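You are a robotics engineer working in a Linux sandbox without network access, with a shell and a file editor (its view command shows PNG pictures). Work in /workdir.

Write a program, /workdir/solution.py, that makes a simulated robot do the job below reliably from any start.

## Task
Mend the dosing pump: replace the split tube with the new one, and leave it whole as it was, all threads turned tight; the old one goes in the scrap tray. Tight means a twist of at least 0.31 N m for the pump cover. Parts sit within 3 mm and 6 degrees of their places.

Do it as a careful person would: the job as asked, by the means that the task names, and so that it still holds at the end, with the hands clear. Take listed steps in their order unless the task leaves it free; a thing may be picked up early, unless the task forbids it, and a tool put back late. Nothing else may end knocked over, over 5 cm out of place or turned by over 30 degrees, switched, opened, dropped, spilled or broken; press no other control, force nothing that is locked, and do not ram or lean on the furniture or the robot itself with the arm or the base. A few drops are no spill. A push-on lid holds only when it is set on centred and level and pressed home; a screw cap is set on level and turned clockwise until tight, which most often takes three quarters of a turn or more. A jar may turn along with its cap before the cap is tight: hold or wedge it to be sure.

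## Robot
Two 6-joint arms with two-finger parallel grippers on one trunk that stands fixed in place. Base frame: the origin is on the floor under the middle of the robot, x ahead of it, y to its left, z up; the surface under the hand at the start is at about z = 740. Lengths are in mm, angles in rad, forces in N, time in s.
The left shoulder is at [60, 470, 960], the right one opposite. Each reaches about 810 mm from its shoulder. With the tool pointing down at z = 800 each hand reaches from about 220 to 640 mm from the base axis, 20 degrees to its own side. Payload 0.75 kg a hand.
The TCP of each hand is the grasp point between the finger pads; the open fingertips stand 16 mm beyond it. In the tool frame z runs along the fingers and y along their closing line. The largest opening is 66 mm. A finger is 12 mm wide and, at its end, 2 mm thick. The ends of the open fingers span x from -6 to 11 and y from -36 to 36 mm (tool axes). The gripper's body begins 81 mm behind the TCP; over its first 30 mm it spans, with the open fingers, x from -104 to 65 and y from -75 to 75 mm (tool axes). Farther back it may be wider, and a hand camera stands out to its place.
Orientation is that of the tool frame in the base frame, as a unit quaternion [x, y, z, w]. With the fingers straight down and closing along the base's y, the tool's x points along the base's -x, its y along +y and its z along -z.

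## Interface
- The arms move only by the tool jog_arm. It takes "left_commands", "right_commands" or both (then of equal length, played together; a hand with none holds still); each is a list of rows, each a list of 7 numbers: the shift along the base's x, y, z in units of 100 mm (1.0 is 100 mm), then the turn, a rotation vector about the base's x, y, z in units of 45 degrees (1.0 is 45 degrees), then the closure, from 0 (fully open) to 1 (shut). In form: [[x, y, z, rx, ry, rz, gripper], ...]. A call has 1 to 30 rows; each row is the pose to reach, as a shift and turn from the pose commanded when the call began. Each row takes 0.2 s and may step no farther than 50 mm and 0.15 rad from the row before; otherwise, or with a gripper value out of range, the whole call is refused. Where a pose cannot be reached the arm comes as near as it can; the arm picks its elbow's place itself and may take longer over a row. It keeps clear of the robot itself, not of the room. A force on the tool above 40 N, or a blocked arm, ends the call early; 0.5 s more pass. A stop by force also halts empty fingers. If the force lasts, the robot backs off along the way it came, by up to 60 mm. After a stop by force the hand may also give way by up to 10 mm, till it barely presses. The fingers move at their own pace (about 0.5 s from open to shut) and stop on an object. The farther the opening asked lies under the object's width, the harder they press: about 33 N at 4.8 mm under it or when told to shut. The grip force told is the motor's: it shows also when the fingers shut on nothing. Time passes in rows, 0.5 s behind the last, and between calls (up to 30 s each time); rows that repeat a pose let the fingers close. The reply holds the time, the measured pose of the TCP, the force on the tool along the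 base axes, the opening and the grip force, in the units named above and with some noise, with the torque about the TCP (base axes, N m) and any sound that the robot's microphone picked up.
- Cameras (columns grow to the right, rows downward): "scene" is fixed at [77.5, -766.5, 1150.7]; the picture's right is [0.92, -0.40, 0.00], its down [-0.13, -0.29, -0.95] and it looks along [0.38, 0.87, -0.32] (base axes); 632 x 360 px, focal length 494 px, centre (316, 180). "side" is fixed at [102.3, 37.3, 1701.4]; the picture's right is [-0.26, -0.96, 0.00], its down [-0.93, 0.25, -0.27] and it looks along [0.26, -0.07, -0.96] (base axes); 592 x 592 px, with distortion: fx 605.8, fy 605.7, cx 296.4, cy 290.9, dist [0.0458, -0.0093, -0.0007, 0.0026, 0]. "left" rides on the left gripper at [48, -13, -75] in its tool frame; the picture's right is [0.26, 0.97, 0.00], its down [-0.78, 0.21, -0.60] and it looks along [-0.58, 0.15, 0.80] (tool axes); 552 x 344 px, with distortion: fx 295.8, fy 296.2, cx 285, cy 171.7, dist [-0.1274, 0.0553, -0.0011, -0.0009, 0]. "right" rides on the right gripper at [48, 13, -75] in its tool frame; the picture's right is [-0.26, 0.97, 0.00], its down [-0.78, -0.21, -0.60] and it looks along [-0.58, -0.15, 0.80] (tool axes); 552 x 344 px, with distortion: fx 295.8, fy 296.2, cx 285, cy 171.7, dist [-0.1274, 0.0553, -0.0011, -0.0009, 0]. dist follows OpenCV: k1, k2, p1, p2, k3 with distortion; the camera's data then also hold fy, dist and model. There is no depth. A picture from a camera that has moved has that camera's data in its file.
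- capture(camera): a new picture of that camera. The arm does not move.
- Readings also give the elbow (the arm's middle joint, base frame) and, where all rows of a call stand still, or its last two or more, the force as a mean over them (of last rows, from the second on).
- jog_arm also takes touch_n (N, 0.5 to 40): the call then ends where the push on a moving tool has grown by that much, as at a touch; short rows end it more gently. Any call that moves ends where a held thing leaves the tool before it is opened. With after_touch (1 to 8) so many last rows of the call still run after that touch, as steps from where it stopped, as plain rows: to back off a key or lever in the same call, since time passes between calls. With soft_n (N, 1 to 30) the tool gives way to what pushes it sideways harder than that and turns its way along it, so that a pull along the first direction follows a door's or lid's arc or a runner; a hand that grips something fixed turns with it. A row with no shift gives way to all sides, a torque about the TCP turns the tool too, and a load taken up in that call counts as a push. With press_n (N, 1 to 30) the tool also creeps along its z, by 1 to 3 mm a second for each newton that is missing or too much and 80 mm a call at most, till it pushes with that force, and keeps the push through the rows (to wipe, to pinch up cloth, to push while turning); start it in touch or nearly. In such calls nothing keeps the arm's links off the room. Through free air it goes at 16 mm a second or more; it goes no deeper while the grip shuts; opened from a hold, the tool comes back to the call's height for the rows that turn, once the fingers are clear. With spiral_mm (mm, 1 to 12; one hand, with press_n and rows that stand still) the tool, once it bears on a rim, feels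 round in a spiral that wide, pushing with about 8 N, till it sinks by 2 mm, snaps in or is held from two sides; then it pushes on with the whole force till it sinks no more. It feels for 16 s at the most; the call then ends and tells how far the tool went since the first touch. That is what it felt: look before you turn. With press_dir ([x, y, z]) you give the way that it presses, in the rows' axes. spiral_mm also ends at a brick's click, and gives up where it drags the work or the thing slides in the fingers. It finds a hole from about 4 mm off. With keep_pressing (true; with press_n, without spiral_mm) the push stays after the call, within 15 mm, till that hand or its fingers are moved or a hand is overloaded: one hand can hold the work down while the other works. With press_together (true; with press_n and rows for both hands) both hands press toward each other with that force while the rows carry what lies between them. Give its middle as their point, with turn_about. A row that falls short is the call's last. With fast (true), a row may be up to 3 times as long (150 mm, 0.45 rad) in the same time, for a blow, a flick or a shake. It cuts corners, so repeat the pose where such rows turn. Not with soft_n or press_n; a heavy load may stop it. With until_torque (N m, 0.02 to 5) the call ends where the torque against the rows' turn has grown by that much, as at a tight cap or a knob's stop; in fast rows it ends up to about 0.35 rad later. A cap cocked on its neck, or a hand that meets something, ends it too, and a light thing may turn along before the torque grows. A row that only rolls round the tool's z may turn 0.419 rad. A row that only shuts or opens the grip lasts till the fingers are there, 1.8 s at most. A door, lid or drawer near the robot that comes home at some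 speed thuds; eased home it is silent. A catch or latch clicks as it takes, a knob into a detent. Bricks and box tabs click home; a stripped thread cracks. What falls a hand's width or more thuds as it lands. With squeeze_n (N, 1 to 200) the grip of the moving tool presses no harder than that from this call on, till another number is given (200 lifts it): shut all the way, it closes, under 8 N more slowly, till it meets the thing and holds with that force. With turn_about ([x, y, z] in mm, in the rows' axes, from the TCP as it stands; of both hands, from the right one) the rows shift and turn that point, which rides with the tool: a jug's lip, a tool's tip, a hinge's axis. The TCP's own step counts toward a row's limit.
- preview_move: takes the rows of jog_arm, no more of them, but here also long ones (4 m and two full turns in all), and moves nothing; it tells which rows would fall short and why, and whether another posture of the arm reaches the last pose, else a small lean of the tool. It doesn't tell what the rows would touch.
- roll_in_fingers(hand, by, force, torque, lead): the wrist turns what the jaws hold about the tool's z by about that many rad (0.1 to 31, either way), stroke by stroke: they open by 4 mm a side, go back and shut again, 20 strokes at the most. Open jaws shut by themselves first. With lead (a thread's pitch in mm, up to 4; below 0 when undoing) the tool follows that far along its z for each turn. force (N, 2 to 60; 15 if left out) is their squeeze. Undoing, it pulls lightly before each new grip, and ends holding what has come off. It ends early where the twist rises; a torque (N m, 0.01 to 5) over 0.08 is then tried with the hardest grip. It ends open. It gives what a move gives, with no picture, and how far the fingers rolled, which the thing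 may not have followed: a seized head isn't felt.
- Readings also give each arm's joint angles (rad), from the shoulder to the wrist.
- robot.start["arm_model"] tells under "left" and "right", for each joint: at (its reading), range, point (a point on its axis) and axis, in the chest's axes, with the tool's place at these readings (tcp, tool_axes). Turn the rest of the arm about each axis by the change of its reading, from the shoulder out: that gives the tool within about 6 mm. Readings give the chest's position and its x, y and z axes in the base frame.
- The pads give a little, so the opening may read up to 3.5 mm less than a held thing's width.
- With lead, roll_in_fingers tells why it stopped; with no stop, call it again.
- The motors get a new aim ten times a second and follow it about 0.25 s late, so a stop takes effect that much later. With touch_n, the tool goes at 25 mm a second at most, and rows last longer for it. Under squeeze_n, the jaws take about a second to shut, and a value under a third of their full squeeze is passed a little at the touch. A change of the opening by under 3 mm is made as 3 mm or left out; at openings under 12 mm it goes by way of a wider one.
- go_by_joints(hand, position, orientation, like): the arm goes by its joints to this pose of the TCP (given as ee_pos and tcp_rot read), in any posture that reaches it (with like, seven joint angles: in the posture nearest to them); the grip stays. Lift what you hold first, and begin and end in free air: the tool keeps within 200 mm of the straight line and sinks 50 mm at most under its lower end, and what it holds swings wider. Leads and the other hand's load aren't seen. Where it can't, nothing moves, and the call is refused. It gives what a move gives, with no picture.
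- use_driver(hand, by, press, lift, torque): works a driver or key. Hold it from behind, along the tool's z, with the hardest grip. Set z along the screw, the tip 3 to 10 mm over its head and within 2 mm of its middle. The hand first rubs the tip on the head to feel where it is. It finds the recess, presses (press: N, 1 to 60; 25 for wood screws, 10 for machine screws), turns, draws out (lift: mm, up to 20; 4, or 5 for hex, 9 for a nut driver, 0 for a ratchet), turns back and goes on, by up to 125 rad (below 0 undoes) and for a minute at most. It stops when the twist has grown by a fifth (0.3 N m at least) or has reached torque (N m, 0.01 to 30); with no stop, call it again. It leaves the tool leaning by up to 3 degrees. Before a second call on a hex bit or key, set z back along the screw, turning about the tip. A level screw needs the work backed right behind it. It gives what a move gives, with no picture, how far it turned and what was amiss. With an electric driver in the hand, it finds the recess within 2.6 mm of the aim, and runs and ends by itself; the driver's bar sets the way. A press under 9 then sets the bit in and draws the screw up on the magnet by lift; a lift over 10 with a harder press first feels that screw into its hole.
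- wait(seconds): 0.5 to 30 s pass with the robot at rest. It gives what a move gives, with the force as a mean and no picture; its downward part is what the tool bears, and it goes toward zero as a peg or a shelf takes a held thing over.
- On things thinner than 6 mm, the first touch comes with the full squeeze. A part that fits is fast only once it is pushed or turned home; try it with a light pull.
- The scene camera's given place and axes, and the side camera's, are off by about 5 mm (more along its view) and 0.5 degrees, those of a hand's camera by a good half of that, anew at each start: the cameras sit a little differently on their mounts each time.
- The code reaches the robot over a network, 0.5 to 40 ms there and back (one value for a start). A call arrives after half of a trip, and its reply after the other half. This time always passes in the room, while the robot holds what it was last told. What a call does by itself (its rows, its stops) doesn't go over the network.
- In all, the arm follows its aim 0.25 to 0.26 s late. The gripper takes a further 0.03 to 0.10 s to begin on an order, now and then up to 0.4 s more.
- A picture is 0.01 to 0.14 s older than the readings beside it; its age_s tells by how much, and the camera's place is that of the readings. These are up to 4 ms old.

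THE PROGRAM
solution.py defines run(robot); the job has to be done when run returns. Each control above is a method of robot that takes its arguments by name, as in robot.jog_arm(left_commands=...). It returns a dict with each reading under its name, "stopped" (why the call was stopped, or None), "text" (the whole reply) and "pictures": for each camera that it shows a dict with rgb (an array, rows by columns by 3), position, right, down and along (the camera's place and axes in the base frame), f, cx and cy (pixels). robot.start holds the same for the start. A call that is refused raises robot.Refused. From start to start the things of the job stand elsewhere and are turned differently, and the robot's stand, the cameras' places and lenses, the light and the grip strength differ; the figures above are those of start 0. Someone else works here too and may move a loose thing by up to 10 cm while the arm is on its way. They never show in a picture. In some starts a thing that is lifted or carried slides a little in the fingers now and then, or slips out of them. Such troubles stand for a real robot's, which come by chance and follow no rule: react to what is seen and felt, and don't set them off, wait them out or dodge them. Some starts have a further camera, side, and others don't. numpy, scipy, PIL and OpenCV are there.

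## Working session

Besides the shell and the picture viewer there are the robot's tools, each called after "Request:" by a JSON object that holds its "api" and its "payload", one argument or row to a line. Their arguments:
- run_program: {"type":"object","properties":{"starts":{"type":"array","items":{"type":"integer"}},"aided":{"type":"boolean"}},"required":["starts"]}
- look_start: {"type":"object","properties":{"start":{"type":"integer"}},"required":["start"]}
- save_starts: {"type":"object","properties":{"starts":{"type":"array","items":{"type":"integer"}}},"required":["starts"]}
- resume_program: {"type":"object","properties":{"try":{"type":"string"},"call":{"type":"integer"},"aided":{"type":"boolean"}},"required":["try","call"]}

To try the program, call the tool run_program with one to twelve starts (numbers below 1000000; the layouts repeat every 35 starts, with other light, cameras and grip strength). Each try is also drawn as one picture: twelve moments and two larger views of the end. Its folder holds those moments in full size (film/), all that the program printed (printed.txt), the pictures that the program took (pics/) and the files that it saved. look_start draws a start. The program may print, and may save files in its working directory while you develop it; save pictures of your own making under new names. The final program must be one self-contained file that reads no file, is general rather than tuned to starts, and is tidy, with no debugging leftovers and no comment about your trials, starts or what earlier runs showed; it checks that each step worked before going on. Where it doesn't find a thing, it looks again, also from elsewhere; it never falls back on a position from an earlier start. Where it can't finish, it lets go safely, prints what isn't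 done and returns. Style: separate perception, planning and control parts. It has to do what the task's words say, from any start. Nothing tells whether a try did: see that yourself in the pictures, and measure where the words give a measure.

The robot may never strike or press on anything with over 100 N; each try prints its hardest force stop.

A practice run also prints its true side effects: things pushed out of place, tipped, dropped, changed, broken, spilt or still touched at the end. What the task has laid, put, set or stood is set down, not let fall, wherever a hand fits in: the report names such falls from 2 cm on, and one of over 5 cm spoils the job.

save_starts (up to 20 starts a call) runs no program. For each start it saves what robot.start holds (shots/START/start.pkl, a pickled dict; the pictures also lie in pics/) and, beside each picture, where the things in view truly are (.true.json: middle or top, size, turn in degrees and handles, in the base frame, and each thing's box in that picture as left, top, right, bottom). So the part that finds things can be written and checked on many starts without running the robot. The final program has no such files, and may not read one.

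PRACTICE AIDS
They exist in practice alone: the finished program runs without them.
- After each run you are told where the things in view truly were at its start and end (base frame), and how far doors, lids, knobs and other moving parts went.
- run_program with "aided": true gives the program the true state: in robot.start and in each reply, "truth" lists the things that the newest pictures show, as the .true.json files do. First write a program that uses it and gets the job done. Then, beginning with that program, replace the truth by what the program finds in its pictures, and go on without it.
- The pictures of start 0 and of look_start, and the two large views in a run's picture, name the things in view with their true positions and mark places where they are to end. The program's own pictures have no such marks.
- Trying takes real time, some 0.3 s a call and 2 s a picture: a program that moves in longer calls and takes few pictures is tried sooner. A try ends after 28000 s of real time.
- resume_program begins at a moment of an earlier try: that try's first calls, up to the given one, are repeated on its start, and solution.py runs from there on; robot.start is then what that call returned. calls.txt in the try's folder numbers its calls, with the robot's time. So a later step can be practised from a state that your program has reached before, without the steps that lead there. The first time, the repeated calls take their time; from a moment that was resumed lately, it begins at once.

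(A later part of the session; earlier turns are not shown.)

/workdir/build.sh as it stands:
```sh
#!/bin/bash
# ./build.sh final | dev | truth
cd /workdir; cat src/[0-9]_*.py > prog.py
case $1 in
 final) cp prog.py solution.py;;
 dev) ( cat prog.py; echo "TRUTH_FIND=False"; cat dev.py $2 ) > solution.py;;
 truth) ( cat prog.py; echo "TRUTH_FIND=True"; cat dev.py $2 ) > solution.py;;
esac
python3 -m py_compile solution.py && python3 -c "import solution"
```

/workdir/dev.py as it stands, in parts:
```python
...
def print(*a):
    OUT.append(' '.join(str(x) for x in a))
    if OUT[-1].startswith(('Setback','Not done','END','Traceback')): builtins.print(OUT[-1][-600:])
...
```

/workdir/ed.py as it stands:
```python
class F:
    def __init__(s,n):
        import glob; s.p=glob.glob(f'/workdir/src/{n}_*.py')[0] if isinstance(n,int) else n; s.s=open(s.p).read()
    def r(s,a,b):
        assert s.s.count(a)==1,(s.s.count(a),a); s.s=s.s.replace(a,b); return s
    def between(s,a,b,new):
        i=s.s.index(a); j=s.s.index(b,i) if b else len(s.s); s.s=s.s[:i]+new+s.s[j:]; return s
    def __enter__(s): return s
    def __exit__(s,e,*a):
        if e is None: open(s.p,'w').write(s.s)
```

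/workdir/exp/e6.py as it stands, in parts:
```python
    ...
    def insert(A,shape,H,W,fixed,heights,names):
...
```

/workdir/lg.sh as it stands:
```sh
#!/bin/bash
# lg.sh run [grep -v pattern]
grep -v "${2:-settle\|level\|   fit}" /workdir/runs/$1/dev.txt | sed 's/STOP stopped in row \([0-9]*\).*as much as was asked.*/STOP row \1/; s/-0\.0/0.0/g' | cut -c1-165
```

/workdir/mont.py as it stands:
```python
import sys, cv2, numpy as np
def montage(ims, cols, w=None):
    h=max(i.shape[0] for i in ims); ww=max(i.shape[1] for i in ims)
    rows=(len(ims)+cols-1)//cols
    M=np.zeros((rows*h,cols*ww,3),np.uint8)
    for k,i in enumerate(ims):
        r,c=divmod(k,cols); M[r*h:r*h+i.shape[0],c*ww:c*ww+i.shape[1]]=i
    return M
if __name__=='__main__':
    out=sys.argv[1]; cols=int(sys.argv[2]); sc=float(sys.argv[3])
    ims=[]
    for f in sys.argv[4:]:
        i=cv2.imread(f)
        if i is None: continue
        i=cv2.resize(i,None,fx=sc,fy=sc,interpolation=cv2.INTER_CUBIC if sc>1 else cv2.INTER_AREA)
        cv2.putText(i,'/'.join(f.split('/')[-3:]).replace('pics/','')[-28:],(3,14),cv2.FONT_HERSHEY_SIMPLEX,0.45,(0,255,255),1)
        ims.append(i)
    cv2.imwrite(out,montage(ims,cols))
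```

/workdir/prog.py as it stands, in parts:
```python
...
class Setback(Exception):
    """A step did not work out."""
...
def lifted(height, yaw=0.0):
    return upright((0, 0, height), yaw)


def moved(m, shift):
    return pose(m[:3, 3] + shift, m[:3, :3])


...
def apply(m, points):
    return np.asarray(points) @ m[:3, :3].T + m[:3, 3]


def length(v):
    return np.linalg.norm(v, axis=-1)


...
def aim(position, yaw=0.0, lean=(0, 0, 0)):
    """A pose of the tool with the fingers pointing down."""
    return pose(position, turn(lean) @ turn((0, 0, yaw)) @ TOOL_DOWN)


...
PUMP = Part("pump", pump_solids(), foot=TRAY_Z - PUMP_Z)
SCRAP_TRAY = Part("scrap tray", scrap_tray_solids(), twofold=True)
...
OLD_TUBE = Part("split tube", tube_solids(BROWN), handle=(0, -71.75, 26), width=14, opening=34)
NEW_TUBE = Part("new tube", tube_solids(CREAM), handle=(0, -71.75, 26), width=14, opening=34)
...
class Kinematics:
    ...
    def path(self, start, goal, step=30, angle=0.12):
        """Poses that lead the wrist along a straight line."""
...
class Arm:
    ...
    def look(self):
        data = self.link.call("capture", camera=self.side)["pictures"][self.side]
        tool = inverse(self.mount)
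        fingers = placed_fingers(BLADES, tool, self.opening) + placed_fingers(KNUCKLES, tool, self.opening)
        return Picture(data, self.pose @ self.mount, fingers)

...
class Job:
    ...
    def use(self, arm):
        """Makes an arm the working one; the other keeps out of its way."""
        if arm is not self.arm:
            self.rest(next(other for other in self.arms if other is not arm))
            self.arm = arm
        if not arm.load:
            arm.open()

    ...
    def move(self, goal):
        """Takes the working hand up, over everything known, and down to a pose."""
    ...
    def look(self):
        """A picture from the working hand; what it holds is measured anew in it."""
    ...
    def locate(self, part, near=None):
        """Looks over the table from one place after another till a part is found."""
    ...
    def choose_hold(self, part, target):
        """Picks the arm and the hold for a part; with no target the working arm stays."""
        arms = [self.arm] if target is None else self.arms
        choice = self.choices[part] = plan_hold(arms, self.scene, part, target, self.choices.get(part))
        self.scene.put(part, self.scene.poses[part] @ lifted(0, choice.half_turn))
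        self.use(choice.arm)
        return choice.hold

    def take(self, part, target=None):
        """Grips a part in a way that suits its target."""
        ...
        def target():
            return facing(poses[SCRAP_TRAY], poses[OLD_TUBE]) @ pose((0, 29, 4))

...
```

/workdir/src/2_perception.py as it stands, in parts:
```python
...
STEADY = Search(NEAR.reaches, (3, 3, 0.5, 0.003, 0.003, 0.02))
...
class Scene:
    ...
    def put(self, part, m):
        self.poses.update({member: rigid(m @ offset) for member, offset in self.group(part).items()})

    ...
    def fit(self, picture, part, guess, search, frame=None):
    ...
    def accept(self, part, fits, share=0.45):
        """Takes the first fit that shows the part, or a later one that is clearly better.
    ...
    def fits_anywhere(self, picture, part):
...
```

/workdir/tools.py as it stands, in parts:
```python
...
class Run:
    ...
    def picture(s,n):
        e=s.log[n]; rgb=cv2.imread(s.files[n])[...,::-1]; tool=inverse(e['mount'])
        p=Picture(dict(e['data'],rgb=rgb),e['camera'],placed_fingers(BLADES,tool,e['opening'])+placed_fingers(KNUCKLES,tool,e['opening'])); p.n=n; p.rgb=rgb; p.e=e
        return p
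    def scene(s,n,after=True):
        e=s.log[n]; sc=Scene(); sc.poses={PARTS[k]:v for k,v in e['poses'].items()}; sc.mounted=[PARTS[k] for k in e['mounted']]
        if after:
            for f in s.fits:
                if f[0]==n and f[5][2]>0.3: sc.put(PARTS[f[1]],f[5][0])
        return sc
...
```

```bash
cd /workdir && ./lg.sh 037_start22 | grep -n "" | sed -n '/Done: fit the rotor/,$p' | head -90; cat tools.py | head -60
```

```text
68:Done: fit the rotor.
69:   plan cover left (0.0 0.0 63.0|0.0 -10.0 180.0) half [337, 541]
70:   plan cover left (0.0 0.0 63.0|0.0 -10.0 180.0)  [337, 541]
71:[266] close_on l (313.5 285.7 782.6|10.0 -0.2 -90.5) s335 F 3 -2 3 M 0.22 0.1 0.02 tw0.00 w 10.8
72:[270] rel cover (-0.4 -2.9 45.4|-0.2 0.1 -0.2) T(0 -2 44|t1 y-180) 0.98 0.98 0.44 F -8 14 -2
73:[273] rel cover (1.6 -1.0 34.5|0.0 -0.1 0.0) T(2 -0 34|t1 y-180) 0.95 0.95 0.48 F 9 -11 1
74:Setback: the pump is not where it was.
75:[280] lower l (388.1 12.8 876.3|-10.1 -0.4 89.8) s545 F 3 -1 4 M -0.22 0.01 0.04 tw0.04 w 11.0
76:   anywhere287 pump 0.58/536 c0.32 (385.1 15.0 807.0|-0.6 0.0 -83.6) T(383.8 14.3 807|t0 y-81)
77:[297] close_on l (384.4 13.8 873.5|-0.2 -0.2 -94.1) s570 F 10 -15 4 M 0.25 0.34 0.14 tw0.14 w 11.0
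78:Setback: the pump is not where it was.
79:[302] STOP stopped in row 6 (left hand): the force on the tool changed 
80:[304] lower l (386.6 11.3 876.3|-1.1 -0.7 -94.3) s570 F -9 12 3 M -0.1 0.04 0.06 tw0.06 w 11.0
81:   anywhere310 pump T(380.8 21.3 807|t0 y-81)
82:   anywhere310 cover 0.65/20 c0.94 (392.0 -41.8 726.3|0.0 0.0 78.1) 0.65/20 c0.94 (391.8 -41.8 726.5|0.0 0.0 -101.2) T(383 9 805.5|t22 y85)
83:[318] close_on l (381.1 5.8 867.0|11.0 -3.2 -95.8) s599 F -9 11 9 M 0.07 0.1 0.07 tw0.05 w 11.0
84:[320] STOP stopped in row 3 (left hand): the torque grew by the amount asked; the commanded pose is now the measured one
85:[320] roll l (384.2 6.5 866.9|10.9 -3.3 -83.2) s599 F -6 11 -2 M -0.19 -0.15 0.18 tw0.22 w 11.2
86:[322] rel cover (3.2 3.6 18.8|5.0 6.9 -1.0) T(5 1 14|t6 y179) 0.58 0.70 0.49 F 13 -20 -1
87:[323] rel cover (-1.7 3.6 18.9|5.0 7.0 -0.8) T(4 0 14|t6 y179) 0.95 0.96 0.46 F 13 -20 -1
88:[326] rel cover (0.0 -1.9 45.6|0.1 0.4 -0.6) T(1 -1 42|t3 y179) 1.00 1.00 0.54 F 14 -20 1
89:[328] rel cover (-0.5 0.3 36.6|-0.2 0.0 -0.2) T(1 2 34|t3 y-180) 0.98 0.99 0.47 F 12 -16 1
90:[333] rel cover (-2.5 0.6 12.1|0.0 0.5 -6.5) T(-0 2 8|t1 y174) 0.90 0.89 0.45 F 2 -4 -2
91:[338] rel cover (-1.2 -1.2 9.7|-0.3 0.1 -7.2) T(0 0 6|t0 y173) 0.94 0.93 0.42 F -3 6 0
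92:[343] rel cover (-1.2 0.0 10.7|0.0 0.1 -7.4) T(2 1 6|t2 y173) 0.91 0.92 0.46 F 1 0 -3
93:[344] press l (383.8 13.6 873.6|2.4 0.1 -90.0) s577 F 0 1 13 M 0.33 0.12 0.02 tw0.02 w 11.0
94:[345] rel cover (-2.8 -1.6 7.6|-0.1 0.1 -6.1) T(0 0 4|t0 y174) 0.93 0.92 0.41 F 0 1 13
95:[350] rel cover (-1.7 -0.8 9.1|-0.1 0.1 -8.2) T(1 -0 4|t1 y173) 0.95 0.96 0.35 F 3 -6 7
96:Setback: the pump is not where it was.
97:[358] lower l (386.0 10.6 874.0|2.3 0.2 -89.2) s581 F -14 18 0 M -0.47 -0.12 0.03 tw0.03 w 11.0
98:   anywhere364 pump 0.61/548 c0.34 (385.3 24.4 806.7|-0.1 0.1 -83.4) T(382.8 19.3 807|t0 y-81)
99:[372] close_on l (385.3 24.1 873.6|0.4 0.1 -89.7) s564 F -6 8 4 M -0.1 0.01 0.09 tw0.09 w 11.0
100:[375] rel cover (6.9 0.8 24.3|-0.2 0.5 -6.1) T(7 2 22|t0 y174) 0.94 0.90 0.42 F 0 1 -6
101:[376] rel cover (6.9 0.8 24.4|-0.2 0.6 -6.1) T(7 2 22|t0 y174) 0.92 0.81 0.45 F 0 1 -6
102:[379] rel cover (3.7 0.6 53.1|0.4 -0.4 -0.3) T(3 2 52|t1 y-180) 0.87 0.86 0.51 F 12 -16 1
103:[381] rel cover (-1.7 -0.3 34.5|0.0 0.2 0.3) T(-3 1 34|t0 y-180) 0.86 0.85 0.42 F 4 -6 1
104:[386] rel cover (-0.5 0.7 8.8|0.1 0.1 -6.8) T(-1 1 8|t0 y173) 0.92 0.92 0.40 F 2 -5 1
105:[387] press l (384.8 30.6 875.0|-0.5 0.0 -90.5) s556 F -1 2 10 M 0.1 0.46 0.07 tw0.07 w 11.0
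106:[388] rel cover (0.2 2.4 7.1|0.0 0.1 -7.1) T(-0 2 6|t2 y173) 0.88 0.88 0.39 F -1 2 10
107:[393] rel cover (-1.4 -2.3 8.1|-0.4 0.5 -7.2) T(-2 -2 6|t0 y173) 0.90 0.90 0.41 F 1 -3 -2
108:[398] rel cover (-0.1 0.9 8.9|0.2 0.3 -6.3) T(-0 1 8|t1 y174) 0.90 0.90 0.40 F 8 -10 -2
109:[399] press l (384.7 28.3 876.5|-1.8 -0.7 -90.2) s553 F 7 -10 10 M 0.65 0.27 0.09 tw0.09 w 11.0
110:[400] rel cover (3.1 2.5 7.7|0.8 0.0 -7.0) T(2 3 6|t1 y173) 0.91 0.90 0.43 F 7 -10 10
111:[405] rel cover (-2.7 -0.1 12.9|-0.2 0.3 -6.7) T(-3 2 12|t0 y174) 0.91 0.96 0.37 F -7 9 -1
112:[410] rel cover (0.3 -1.7 9.0|-0.1 0.3 -7.1) T(-1 0 8|t0 y173) 0.89 0.96 0.46 F -9 13 -1
113:[415] rel cover (-1.4 1.8 10.3|0.1 0.0 -6.8) T(-2 4 8|t0 y173) 0.91 0.92 0.38 F 12 -14 -1
114:[416] press l (384.5 32.0 875.4|-2.6 -0.1 -90.0) s549 F 7 -6 10 M 0.29 0.43 -0.14 tw-0.12 w 11.0
115:[417] rel cover (-0.6 2.4 7.2|0.1 0.0 -7.2) T(-1 3 6|t2 y173) 0.91 0.93 0.35 F 7 -6 10
116:[422] rel cover (-0.4 0.2 10.4|0.0 0.1 -6.2) T(-0 2 10|t1 y174) 0.89 0.94 0.36 F 0 1 -3
117:[423] press l (382.4 29.4 874.8|-3.0 0.2 -90.4) s549 F -2 2 8 M 0.28 0.06 0.06 tw0.06 w 11.0
118:[424] rel cover (1.0 -0.1 5.3|-0.1 0.1 -7.5) T(1 1 4|t1 y173) 0.97 0.97 0.44 F -2 2 8
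119:   anywhere431 pump T(379.8 25.3 807|t0 y-81)
120:[431] rel cover (1.4 -1.4 4.4|0.0 0.2 -14.1) T(-1 -1 4|t0 y166) 0.56 1.00 1.00 F 10 -14 1
121:   anywhere434 pump 0.66/555 c0.35 (383.4 28.8 808.7|0.5 -0.2 -82.9) T(379.8 25.3 807|t0 y-81)
122:[435] roll l (380.3 7.4 939.8|-0.2 0.3 77.6) s590 F -11 17 -4 M -0.11 0.02 0.07 tw0.07 w 65.9
123:[443] close_on l (380.9 25.6 874.7|0.1 0.1 82.5) s560 F 2 -1 -1 M 0.04 0.02 0.05 tw0.05 w 10.8
124:[447] roll l (383.1 26.3 871.3|-0.4 -0.5 137.4) s557 F -2 4 -2 M 0.11 0.06 0.14 tw0.14 w 10.8
125:   anywhere454 pump 0.71/503 c0.44 (382.3 26.8 806.0|-0.5 -0.3 -83.6) T(379.8 25.3 807|t0 y-81)
126:[455] roll l (362.3 43.2 941.3|1.8 0.6 -48.2) s559 F 2 -3 -3 M 0.03 -0.16 0.06 tw0.06 w 65.9
127:[464] close_on l (381.3 28.6 870.4|0.0 -0.3 -42.4) s556 F 10 -12 1 M 0.26 0.04 0.04 tw0.04 w 10.8
128:[466] STOP stopped in row 10 (left hand): the torque grew by the amount asked; the commanded pose is now the measured one
129:[466] roll l (380.9 28.6 870.0|-0.3 -0.2 -80.3) s555 F 0 0 1 M 0.14 0.03 -0.19 tw-0.19 w 11.0
130:[467] roll l (380.9 28.6 870.0|-0.3 -0.2 -80.2) s555 F -1 0 0 M 0.0 -0.14 0.09 tw0.09 w 11.0
131:[468] roll l (380.9 28.6 870.0|-0.3 -0.2 -80.3) s555 F -2 2 -1 M -0.22 0.06 0.42 tw0.42 w 11.0
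132:[469] roll l (380.9 28.6 870.0|-0.3 -0.2 -81.1) s555 F -4 3 0 M -0.15 0.08 0.54 tw0.54 w 11.0
133:Done: screw the cover on tight.
134:END 473 calls 651.2 s; cpu 39 new tubeT(0 1 0|t0 y0) rotorT(-1 0 0|t0 y-1)
import pickle,sys,glob,os,cv2,numpy as np
from prog import *
from mont import montage
np.set_printoptions(suppress=True,precision=2,linewidth=200)
PARTS={p.name:p for p in (PACK,PUMP,SCRAP_TRAY,OLD_TUBE,NEW_TUBE,ROTOR,COVER)}
NAMES={PUMP:'dosing pump',SCRAP_TRAY:'scrap tray',OLD_TUBE:'split tube',NEW_TUBE:'new tube',ROTOR:'pump rotor',COVER:'pump cover'}
def true_pose(part,T):
    t=T.get(NAMES[part])
    if not t: return None
    dz,dy={PUMP:(18,15),SCRAP_TRAY:(-15,0),OLD_TUBE:(-15,27.1),NEW_TUBE:(-15,27.1),ROTOR:(-18,0),COVER:(-42.5,0)}[part]
    return upright(np.add(t['centre'],(0,0,dz)),np.radians(t['yaw']))@pose((0,dy,0))
def say(m):
    l,y=lean_and_yaw(m); return '(%.1f %.1f %.1f|%.1f %.1f %.1f)'%(*m[:3,3],*np.degrees([l[0],l[1],y]))
class Run:
    def __init__(s,name):
        s.dir=glob.glob(f'runs/{name}')[0]; d=pickle.load(open(s.dir+'/log.pkl','rb')); s.log={e['n']:e for e in d['log']}; s.fits=d['fits']; s.moves=d['moves']; s.name=s.dir[5:]
        s.files=dict(zip(s.log,sorted((f for f in glob.glob(s.dir+'/pics/*.png') if '/000_' not in f),key=lambda f:int(os.path.basename(f).split('_')[0]))))
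    def picture(s,n):
        e=s.log[n]; rgb=cv2.imread(s.files[n])[...,::-1]; tool=inverse(e['mount'])
        p=Picture(dict(e['data'],rgb=rgb),e['camera'],placed_fingers(BLADES,tool,e['opening'])+placed_fingers(KNUCKLES,tool,e['opening'])); p.n=n; p.rgb=rgb; p.e=e
        return p
    def scene(s,n,after=True):
        e=s.log[n]; sc=Scene(); sc.poses={PARTS[k]:v for k,v in e['poses'].items()}; sc.mounted=[PARTS[k] for k in e['mounted']]
        if after:
            for f in s.fits:
                if f[0]==n and f[5][2]>0.3: sc.put(PARTS[f[1]],f[5][0])
        return sc
def draw(p,poses,s=1.5,crop=None,label='',gamma=0.75):
    rgb=p.shades@np.linalg.inv(OPPONENT).T
    im=cv2.resize(np.clip((np.clip(rgb,0,2)*0.85)**gamma*255,0,255).astype(np.uint8)[...,::-1],None,fx=s,fy=s,interpolation=cv2.INTER_CUBIC)
    bodies=[(k.shape,inverse(p.camera)@m) for k,m in poses.items()]
    for b in bodies:
        o=visible_outline(p,[b],[q for q in bodies if q is not b]+p.fingers)
        for q in (p.pixels(flat(o.points))+0.5)*s-0.5: cv2.circle(im,tuple(int(v) for v in np.round(q*16)),14,(0,255,0),-1,cv2.LINE_AA,4)
    if crop: x,y,w,h=[int(v*s) for v in crop]; im=im[y:y+h,x:x+w].copy()
    cv2.putText(im,label,(3,14),cv2.FONT_HERSHEY_SIMPLEX,0.5,(0,255,255),1)
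    return im
if __name__=='__main__':
    # tools.py cols scale [crop=x,y,w,h] run:n,n,n ...
    cols=int(sys.argv[1]); sc=float(sys.argv[2]); ims=[]; crop=None; raw=False
    for a in sys.argv[3:]:
        if a.startswith('crop='): crop=[int(v) for v in a[5:].split(',')]; continue
        if a=='raw': raw=not raw; continue
        name,ns=a.split(':'); r=Run(name)
        for n in map(int,ns.split(',')): ims.append(draw(r.picture(n),{} if raw else r.scene(n).poses,sc,crop,f'{r.name}:{n}'))
    cv2.imwrite('v/a.png',montage(ims,cols))
```

```bash
cd /workdir && for r in runs/03[4-7]_*; do echo $r $(sed -n '/Done: fit the rotor/,$p' $r/dev.txt | grep -A1 "press " | grep "rel pump cover\|rel cover" | sed 's/.*rel cover//; s/F .*//' | tr '\n' ';'); done | cut -c1-220
```

```text
runs/034_start26
runs/035_start25
runs/036_start10 (0.4 -0.2 4.4|0.1 0.1 -6.5) T(1 0 4|t1 y-7) 1.00 1.00 0.72 ;
runs/036_start11 (0.5 0.4 5.3|0.1 -0.1 -6.6) T(0 0 4|t2 y-6) 0.96 0.93 0.61 ;
runs/036_start13 (0.7 -0.8 4.9|0.0 -0.0 -6.8) T(0 0 4|t0 y-7) 0.96 0.95 0.68 ;
runs/036_start14 (2.3 1.4 7.5|0.1 -0.0 -6.0) T(2 2 8|t2 y175) 1.00 1.00 0.72 ; (-0.1 -0.3 3.6|0.2 0.0 -7.1) T(-1 0 4|t0 y173) 1.00 1.00 0.66 ;
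runs/036_start16 (-0.8 5.2 6.3|0.6 -0.1 -6.2) T(-0 4 6|t2 y-7) 0.94 0.94 0.48 ; (0.6 -0.3 4.4|0.1 0.0 -6.7) T(0 0 4|t0 y-7) 0.86 0.87 0.44 ;
runs/036_start17 (1.2 -0.2 5.5|0.1 -0.1 -6.8) T(1 1 4|t1 y-7) 1.00 1.00 0.60 ;
runs/036_start18 (1.0 0.0 4.7|0.2 -0.1 -6.3) T(-0 1 4|t0 y-7) 0.96 0.98 0.53 ;
runs/036_start8 (4.1 -0.4 6.7|-0.1 0.1 -5.4) T(5 -0 6|t1 y174) 0.98 0.98 0.67 ; (-0.2 -0.2 4.0|0.3 0.0 -6.8) T(0 -1 4|t0 y173) 0.99 0.99 0.71 ;
runs/037_start21 (-0.7 -0.4 3.1|0.3 -0.0 -6.9) T(-0 0 4|t0 y174) 0.98 0.99 0.58 ;
runs/037_start22 (-2.8 -1.6 7.6|-0.1 0.1 -6.1) T(0 0 4|t0 y174) 0.93 0.92 0.41 ; (0.2 2.4 7.1|-0.0 0.1 -7.1) T(-0 2 6|t2 y173) 0.88 0.88 0.39 ; (3.1 2.5 7.7|0.8 -0.0 -7.0) T(2 3 6|t1 y173) 0.91 0.90 0.43 ; (-0.6 2.4 7.2|
runs/037_start24 (0.7 -0.1 4.3|0.3 0.0 -7.3) T(0 0 4|t0 y-6) 0.93 0.90 0.58 ;
runs/037_start27
runs/037_start3 (-0.2 -0.3 3.7|-0.0 -0.1 -7.2) T(-1 0 4|t0 y173) 1.00 1.00 0.70 ;
runs/037_start31 (1.9 3.8 6.5|0.6 -0.2 -6.9) T(2 3 6|t1 y-7) 1.00 1.00 0.69 ; (0.0 -0.4 4.0|-0.0 -0.1 -6.9) T(-1 0 4|t0 y-7) 1.00 1.00 0.73 ;
runs/037_start33 (0.2 -0.1 4.1|-0.0 -0.1 -6.3) T(-0 0 4|t0 y174) 1.00 1.00 0.63 ;
runs/037_start34 (-0.9 -0.3 5.7|0.3 -0.1 -7.1) T(-1 -0 6|t2 y-7) 0.91 0.92 0.54 ;
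runs/037_start4 (0.7 -0.2 4.7|0.1 -0.0 -6.8) T(1 0 4|t0 y173) 0.95 0.96 0.70 ;
runs/037_start48 (-0.1 -0.9 4.0|-0.2 -0.1 -7.3) T(0 0 4|t0 y173) 0.98 0.99 0.67 ;
```

```bash
cd /workdir && cat > exp/w1.py <<'E'
import sys; sys.path.insert(0,'.')
from tools import *
rng=np.random.default_rng(0)
good={};bad={}
for d in sorted(glob.glob('runs/03[67]_*')):
    r=Run(d[5:])
    for n,e in r.log.items():
        if e['load'] and any(f[0]==n and f[1]=='pump' and f[3]==tuple(STEADY) for f in r.fits):
            f=[f for f in r.fits if f[0]==n and f[1]=='pump'][0]
            good.setdefault(e['load'],[]).append((f[5][2],f[5][1],f[5][3]))
            if rng.random()<0.4 or f[5][2]<0.4:
                p=r.picture(n); sc=r.scene(n)
                a=rng.uniform(0,6.28); g=moved(sc.poses[PUMP],rng.uniform(25,90)*np.array([np.cos(a),np.sin(a),0]))
                sc.put(PUMP,g); q=sc.fit(p,PUMP,g,STEADY); bad.setdefault(e['load'],[]).append((q.share,q.edges,q.colour))
for k in good:
    print(k,len(good[k]),'good',np.percentile(np.array(good[k])[:,0],[0,2,5,25,50]),'bad',len(bad[k]),np.percentile(np.array(bad[k])[:,0],[50,75,90,95,100]))
E
python3 exp/w1.py
```

```text
cover 132 good [0.26 0.34 0.37 0.48 0.62] bad 59 [0.06 0.1  0.12 0.13 0.25]
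new tube 119 good [0.49 0.55 0.59 0.67 0.72] bad 45 [0.09 0.13 0.15 0.17 0.21]
rotor 113 good [0.39 0.49 0.52 0.64 0.68] bad 42 [0.08 0.09 0.13 0.14 0.15]
```

```bash
cd /workdir && cat > exp/p1.py <<'E'
from ed import F
with F(2) as f:
    f.r("STEADY)], share=0.33)","STEADY)], share=0.22)")
with F(3) as f:
    f.r("return [lifted(10, -0.12), lifted(0, -0.12)]","return [lifted(10, -0.15), lifted(0, -0.15)]")
    f.r("""            cost -= former is not None and arm is former.arm and not half and np.allclose(hold, former.hold)
""","""            cost += half / 2
            cost -= former is not None and arm is former.arm and not half and np.allclose(hold, former.hold)
""")
with F(5) as f:
    f.r('''    def view_room(self, arm):''','''    def view_scrap_tray(self):
        """Measures the scrap tray from where all of it is in view; a part of it would fit in several ways."""
        scene = self.scene
        for _ in range(4):
            before = scene.poses[SCRAP_TRAY][:3, 3]
            self.use(self.arm)
            self.move(aim((before[0] - 120, before[1] - 30 * self.arm.kinematics.outward, 1000)))
            if not scene.accept(SCRAP_TRAY, scene.fits_anywhere(self.look(), SCRAP_TRAY)):
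                self.locate(SCRAP_TRAY)
            elif length(scene.poses[SCRAP_TRAY][:3, 3] - before) < 25:
                return
        raise Setback("the scrap tray does not stay in view")

    def view_room(self, arm):''')
    f.r('''        for part, side in ((SCRAP_TRAY, -1), (NEW_TUBE, 1)):
            self.locate(part, near=apply(poses[PUMP], (-150 * side, -30, 0)))
''','''        self.locate(SCRAP_TRAY, near=apply(poses[PUMP], (150, -30, 0)))
        self.view_scrap_tray()
        self.locate(NEW_TUBE, near=apply(poses[PUMP], (-150, -30, 0)))
''')
    f.r('''        self.take(OLD_TUBE, target())
''','''        self.choose_hold(OLD_TUBE, target())
        self.view_scrap_tray()
        self.take(OLD_TUBE, target())
''')
E
python3 exp/p1.py 2>&1 || PYTHONPATH=. python3 exp/p1.py; ./build.sh dev && echo ok; ./lg.sh 037_start27 settle | sed -n 1,30p;  ./lg.sh 037_start24 settle | sed -n '/Done: take the rotor/,/Done: put the split/p'
```

```text
ok
mounts [array([ 49.13, -11.75, -70.49]), array([ 48.19,  14.25, -71.28])]
   anywhere3 pump T(452 87.8 807|t0 y-87)
   fit3 pump NOT SEEN T(452 87.8 807|t0 y-87)
   anywhere5 pump T(452 87.8 807|t0 y-87)
   fit5 pump NOT SEEN T(452 87.8 807|t0 y-87)
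   anywhere8 pump 0.69/354 c0.50 (450.1 84.8 805.7|-1.7 0.5 -86.0) T(452 87.8 807|t0 y-87)
   fit8 pump 0.69/354 c0.50 (450.1 84.8 805.7|-1.7 0.5 -86.0) T(452 87.8 807|t0 y-87)
   fit10 pump 0.78/352 c0.54 (451.2 85.2 806.7|-0.7 0.7 -86.2) T(452 87.8 807|t0 y-87)
   level left [  0.  -1.  -1. -17.   1.   0.]
   anywhere13 pump T(452 87.8 807|t0 y-87)
   fit13 pump 0.72/318 c0.51 (450.8 96.6 809.5|1.3 -0.2 -86.5) T(452 87.8 807|t0 y-87)
   level right [  0.  -1.   1. -10.  20.   0.]
   anywhere15 scrap tray 0.60/72 c0.98 (377.4 -7.0 744.6|-0.1 0.0 179.7) 0.58/74 c0.97 (377.3 -7.2 744.5|-0.3 0.0 -0.3) T(395 -55 745|t0 y-90)
   fit15 scrap tray 0.58/74 c0.97 0.60/72 c0.98 (377.3 -7.2 744.5|-0.3 0.0 -0.3) T(395 -55 745|t0 y-90)
   anywhere18 new tube 0.97/181 c0.90 (451.5 256.5 746.8|0.0 0.0 -103.0) 0.97/177 c0.90 (450.6 256.4 748.3|-0.2 1.1 -102.7) T(448.3 254.4 745|t0 y-104)
   fit18 new tube 0.97/181 c0.90 0.97/177 c0.90 (451.5 256.5 746.8|0.0 0.0 -103.0) T(448.3 254.4 745|t0 y-104)
Done: find the parts.
   anywhere24 pump 0.65/550 c0.35 (454.8 90.1 806.0|0.4 -0.9 -86.0) T(452 87.8 807|t0 y-87)
   fit24 pump 0.64/546 c0.35 0.65/550 c0.35 (454.8 90.1 806.0|0.4 -0.8 -86.0) T(452 87.8 807|t0 y-87)
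   level left [ 0. -2. -1. -2.  8.  0.]
   fit24 cover 1.00/87 c0.85 (450.2 87.7 806.9|0.0 0.0 -86.2) T(452 88 806.5|t0 y-87)
   fit28 cover 0.96/123 c0.90 (450.5 88.5 807.1|0.0 0.0 -86.1) T(452 88 806.5|t0 y-87)
[33] close_on l (450.7 89.3 869.0|0.1 0.3 -85.9) s557 F 1 0 0 M -0.11 0.04 0.15 tw0.15 w 11.0
[36] roll l (450.9 87.9 871.5|-0.2 0.7 124.0) s558 F 3 -1 -1 M -0.15 0.02 -0.19 tw-0.19 w 11.0
   anywhere43 pump 0.68/533 c0.36 (449.3 87.9 807.2|-0.4 0.5 -86.1) T(452 87.8 807|t0 y-87)
   fit43 pump 0.67/537 c0.36 0.68/533 c0.36 (449.3 87.9 807.2|-0.4 0.5 -86.1) T(452 87.8 807|t0 y-87)
   level left [  0.  -2.  -1. -12.   7.   0.]
   fit43 cover 1.00/85 c0.90 (452.1 89.8 809.2|0.0 0.0 123.0) T(452 88 809.5|t0 y123)
   fit47 cover 1.00/120 c0.92 (452.2 89.9 809.2|0.0 0.0 123.0) T(452 88 809.5|t0 y123)
[49] close_on l (452.5 89.3 872.4|0.1 0.0 -57.0) s558 F 3 -2 4 M 0.11 0.09 -0.1 tw-0.10 w 11.0
Done: take the rotor out.
   plan split tube right (0.0 -71.8 26.0|0.0 20.0 0.0)  [561, 453]
   fit101 split tube 0.34/331 c0.41 0.85/330 c0.57 (390.6 92.1 814.3|-7.1 0.3 -95.1) T(410 78.1 811|t8 y-94)
   fit103 split tube 0.56/270 c0.48 0.80/259 c0.56 (387.7 91.2 811.3|-7.5 3.8 -95.3) T(410 78.1 811|t8 y-94)
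   plan split tube right (0.0 -71.8 26.0|0.0 30.0 0.0)  [563, 431]
   anywhere105 split tube 0.70/286 c0.57 (388.2 90.7 810.6|-7.3 3.6 -95.0) 0.60/301 c0.46 (389.8 90.6 814.2|0.0 0.0 -95.5) T(410 78.1 811|t8 y-94)
   fit105 split tube 0.60/305 c0.46 0.71/282 c0.58 0.60/301 c0.46 (388.2 90.8 810.6|-7.6 3.6 -94.9) T(410 78.1 811|t8 y-94)
   fit108 split tube 0.67/263 c0.48 (389.6 90.6 810.8|-7.6 3.6 -94.8) T(410 78.1 811|t8 y-94)
[111] close_on r (319.1 100.9 839.3|22.4 0.9 -95.5) s563 F -6 -10 2 M 0.06 0.06 0.06 tw0.03 w 14.1
   fit116 split tube 0.60/303 c0.42 (457.6 -86.3 848.0|-1.9 -0.9 -92.4) T(469.1 -102.9 844|t3 y-92)
   anywhere116 scrap tray T(410 -72 745|t0 y-91)
   fit116 scrap tray 0.00/143 c0.38 NOT SEEN T(410 -72 745|t0 y-91)
   fit119 split tube 0.76/285 c0.46 (456.7 -96.8 948.0|-7.5 -0.4 -91.3) T(468.1 -113.5 941|t2 y-91)
   anywhere119 scrap tray T(410 -72 745|t0 y-91)
   fit119 scrap tray 0.07/97 c0.33 NOT SEEN T(410 -72 745|t0 y-91)
   fit121 split tube 0.73/288 c0.50 (343.7 -50.2 979.3|1.5 -31.2 0.3) T(349 -65.9 974|t29 y0)
   anywhere121 scrap tray T(410 -72 745|t0 y-91)
   fit121 scrap tray 0.00/68 c0.46 NOT SEEN T(410 -72 745|t0 y-91)
   fit123 split tube 0.77/284 c0.55 (341.4 72.5 981.4|1.8 -30.7 1.0) T(351.5 57.1 976|t29 y1)
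   anywhere123 scrap tray T(410 -72 745|t0 y-91)
   fit123 scrap tray 0.27/150 c0.96 NOT SEEN T(410 -72 745|t0 y-91)
   fit125 split tube 0.76/273 c0.57 (441.6 -47.8 983.1|2.5 -32.1 0.6) T(447 -66.9 975|t30 y0)
   anywhere125 scrap tray T(410 -72 745|t0 y-91)
   fit125 scrap tray 0.00/61 c0.31 NOT SEEN T(410 -72 745|t0 y-91)
   fit127 split tube 0.76/293 c0.41 (339.7 -168.8 983.9|2.1 -30.6 1.0) T(340.5 -183.9 978|t29 y1)
   anywhere127 scrap tray T(410 -72 745|t0 y-91)
   fit127 scrap tray 0.09/113 c0.43 NOT SEEN T(410 -72 745|t0 y-91)
   fit129 split tube 0.76/291 c0.59 (443.8 75.5 997.6|12.1 -39.6 -1.9) T(456.3 53.9 983|t40 y-7)
   anywhere129 scrap tray T(410 -72 745|t0 y-91)
   fit129 scrap tray 0.48/83 c0.48 (427.9 -61.4 722.1|0.1 0.0 88.6) T(410 -72 745|t0 y-91)
   fit132 split tube 0.76/285 c0.52 (457.0 -62.9 837.3|-1.2 -1.5 -91.5) T(469.1 -79.5 832|t1 y-91)
   anywhere132 scrap tray T(410 -72 745|t0 y-91)
   fit132 scrap tray 0.05/118 c0.43 NOT SEEN T(410 -72 745|t0 y-91)
   fit135 split tube 0.83/294 c0.58 (458.5 -71.4 937.2|-0.3 -1.3 -91.2) T(472.1 -88.5 933|t1 y-91)
   anywhere135 scrap tray T(410 -72 745|t0 y-91)
   fit135 scrap tray 0.31/96 c0.37 NOT SEEN T(410 -72 745|t0 y-91)
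   fit137 split tube 0.82/288 c0.52 (343.8 -46.5 987.6|2.5 -30.6 0.7) T(349.5 -61.9 981|t29 y1)
   fit137 scrap tray 1.00/57 c1.00 (424.5 -58.4 744.9|0.2 0.4 88.5) T(410 -72 745|t0 y-91)
   fit139 split tube 0.80/287 c0.57 (456.7 -55.2 863.9|-1.2 -1.5 -90.7) T(469.1 -71.5 859|t2 y-91)
   anywhere139 scrap tray T(410 -72 745|t0 y-91)
   fit139 scrap tray 0.56/140 c0.49 (424.6 -55.6 748.7|0.2 0.4 88.4) T(410 -72 745|t0 y-91)
[143] STOP stopped in row 6 (right hand): the force on the tool changed
[143] lower r (384.7 -53.2 778.2|31.0 0.3 -92.8) s452 F -1 0 -1 M 0.21 -0.24 0.09 tw0.20 w 13.9
   anywhere149 scrap tray T(410 -72 745|t0 y-91)
   fit149 scrap tray 0.67/245 c0.62 (424.6 -55.6 748.1|0.2 0.7 88.5) T(410 -72 745|t0 y-91)
   fit149 split tube 0.91/226 c0.49 0.94/221 c0.51 (453.1 -56.4 751.7|0.0 0.0 -92.8) T(467.1 -72.9 749|t0 y-92)
Done: put the split tube in the scrap tray.
```

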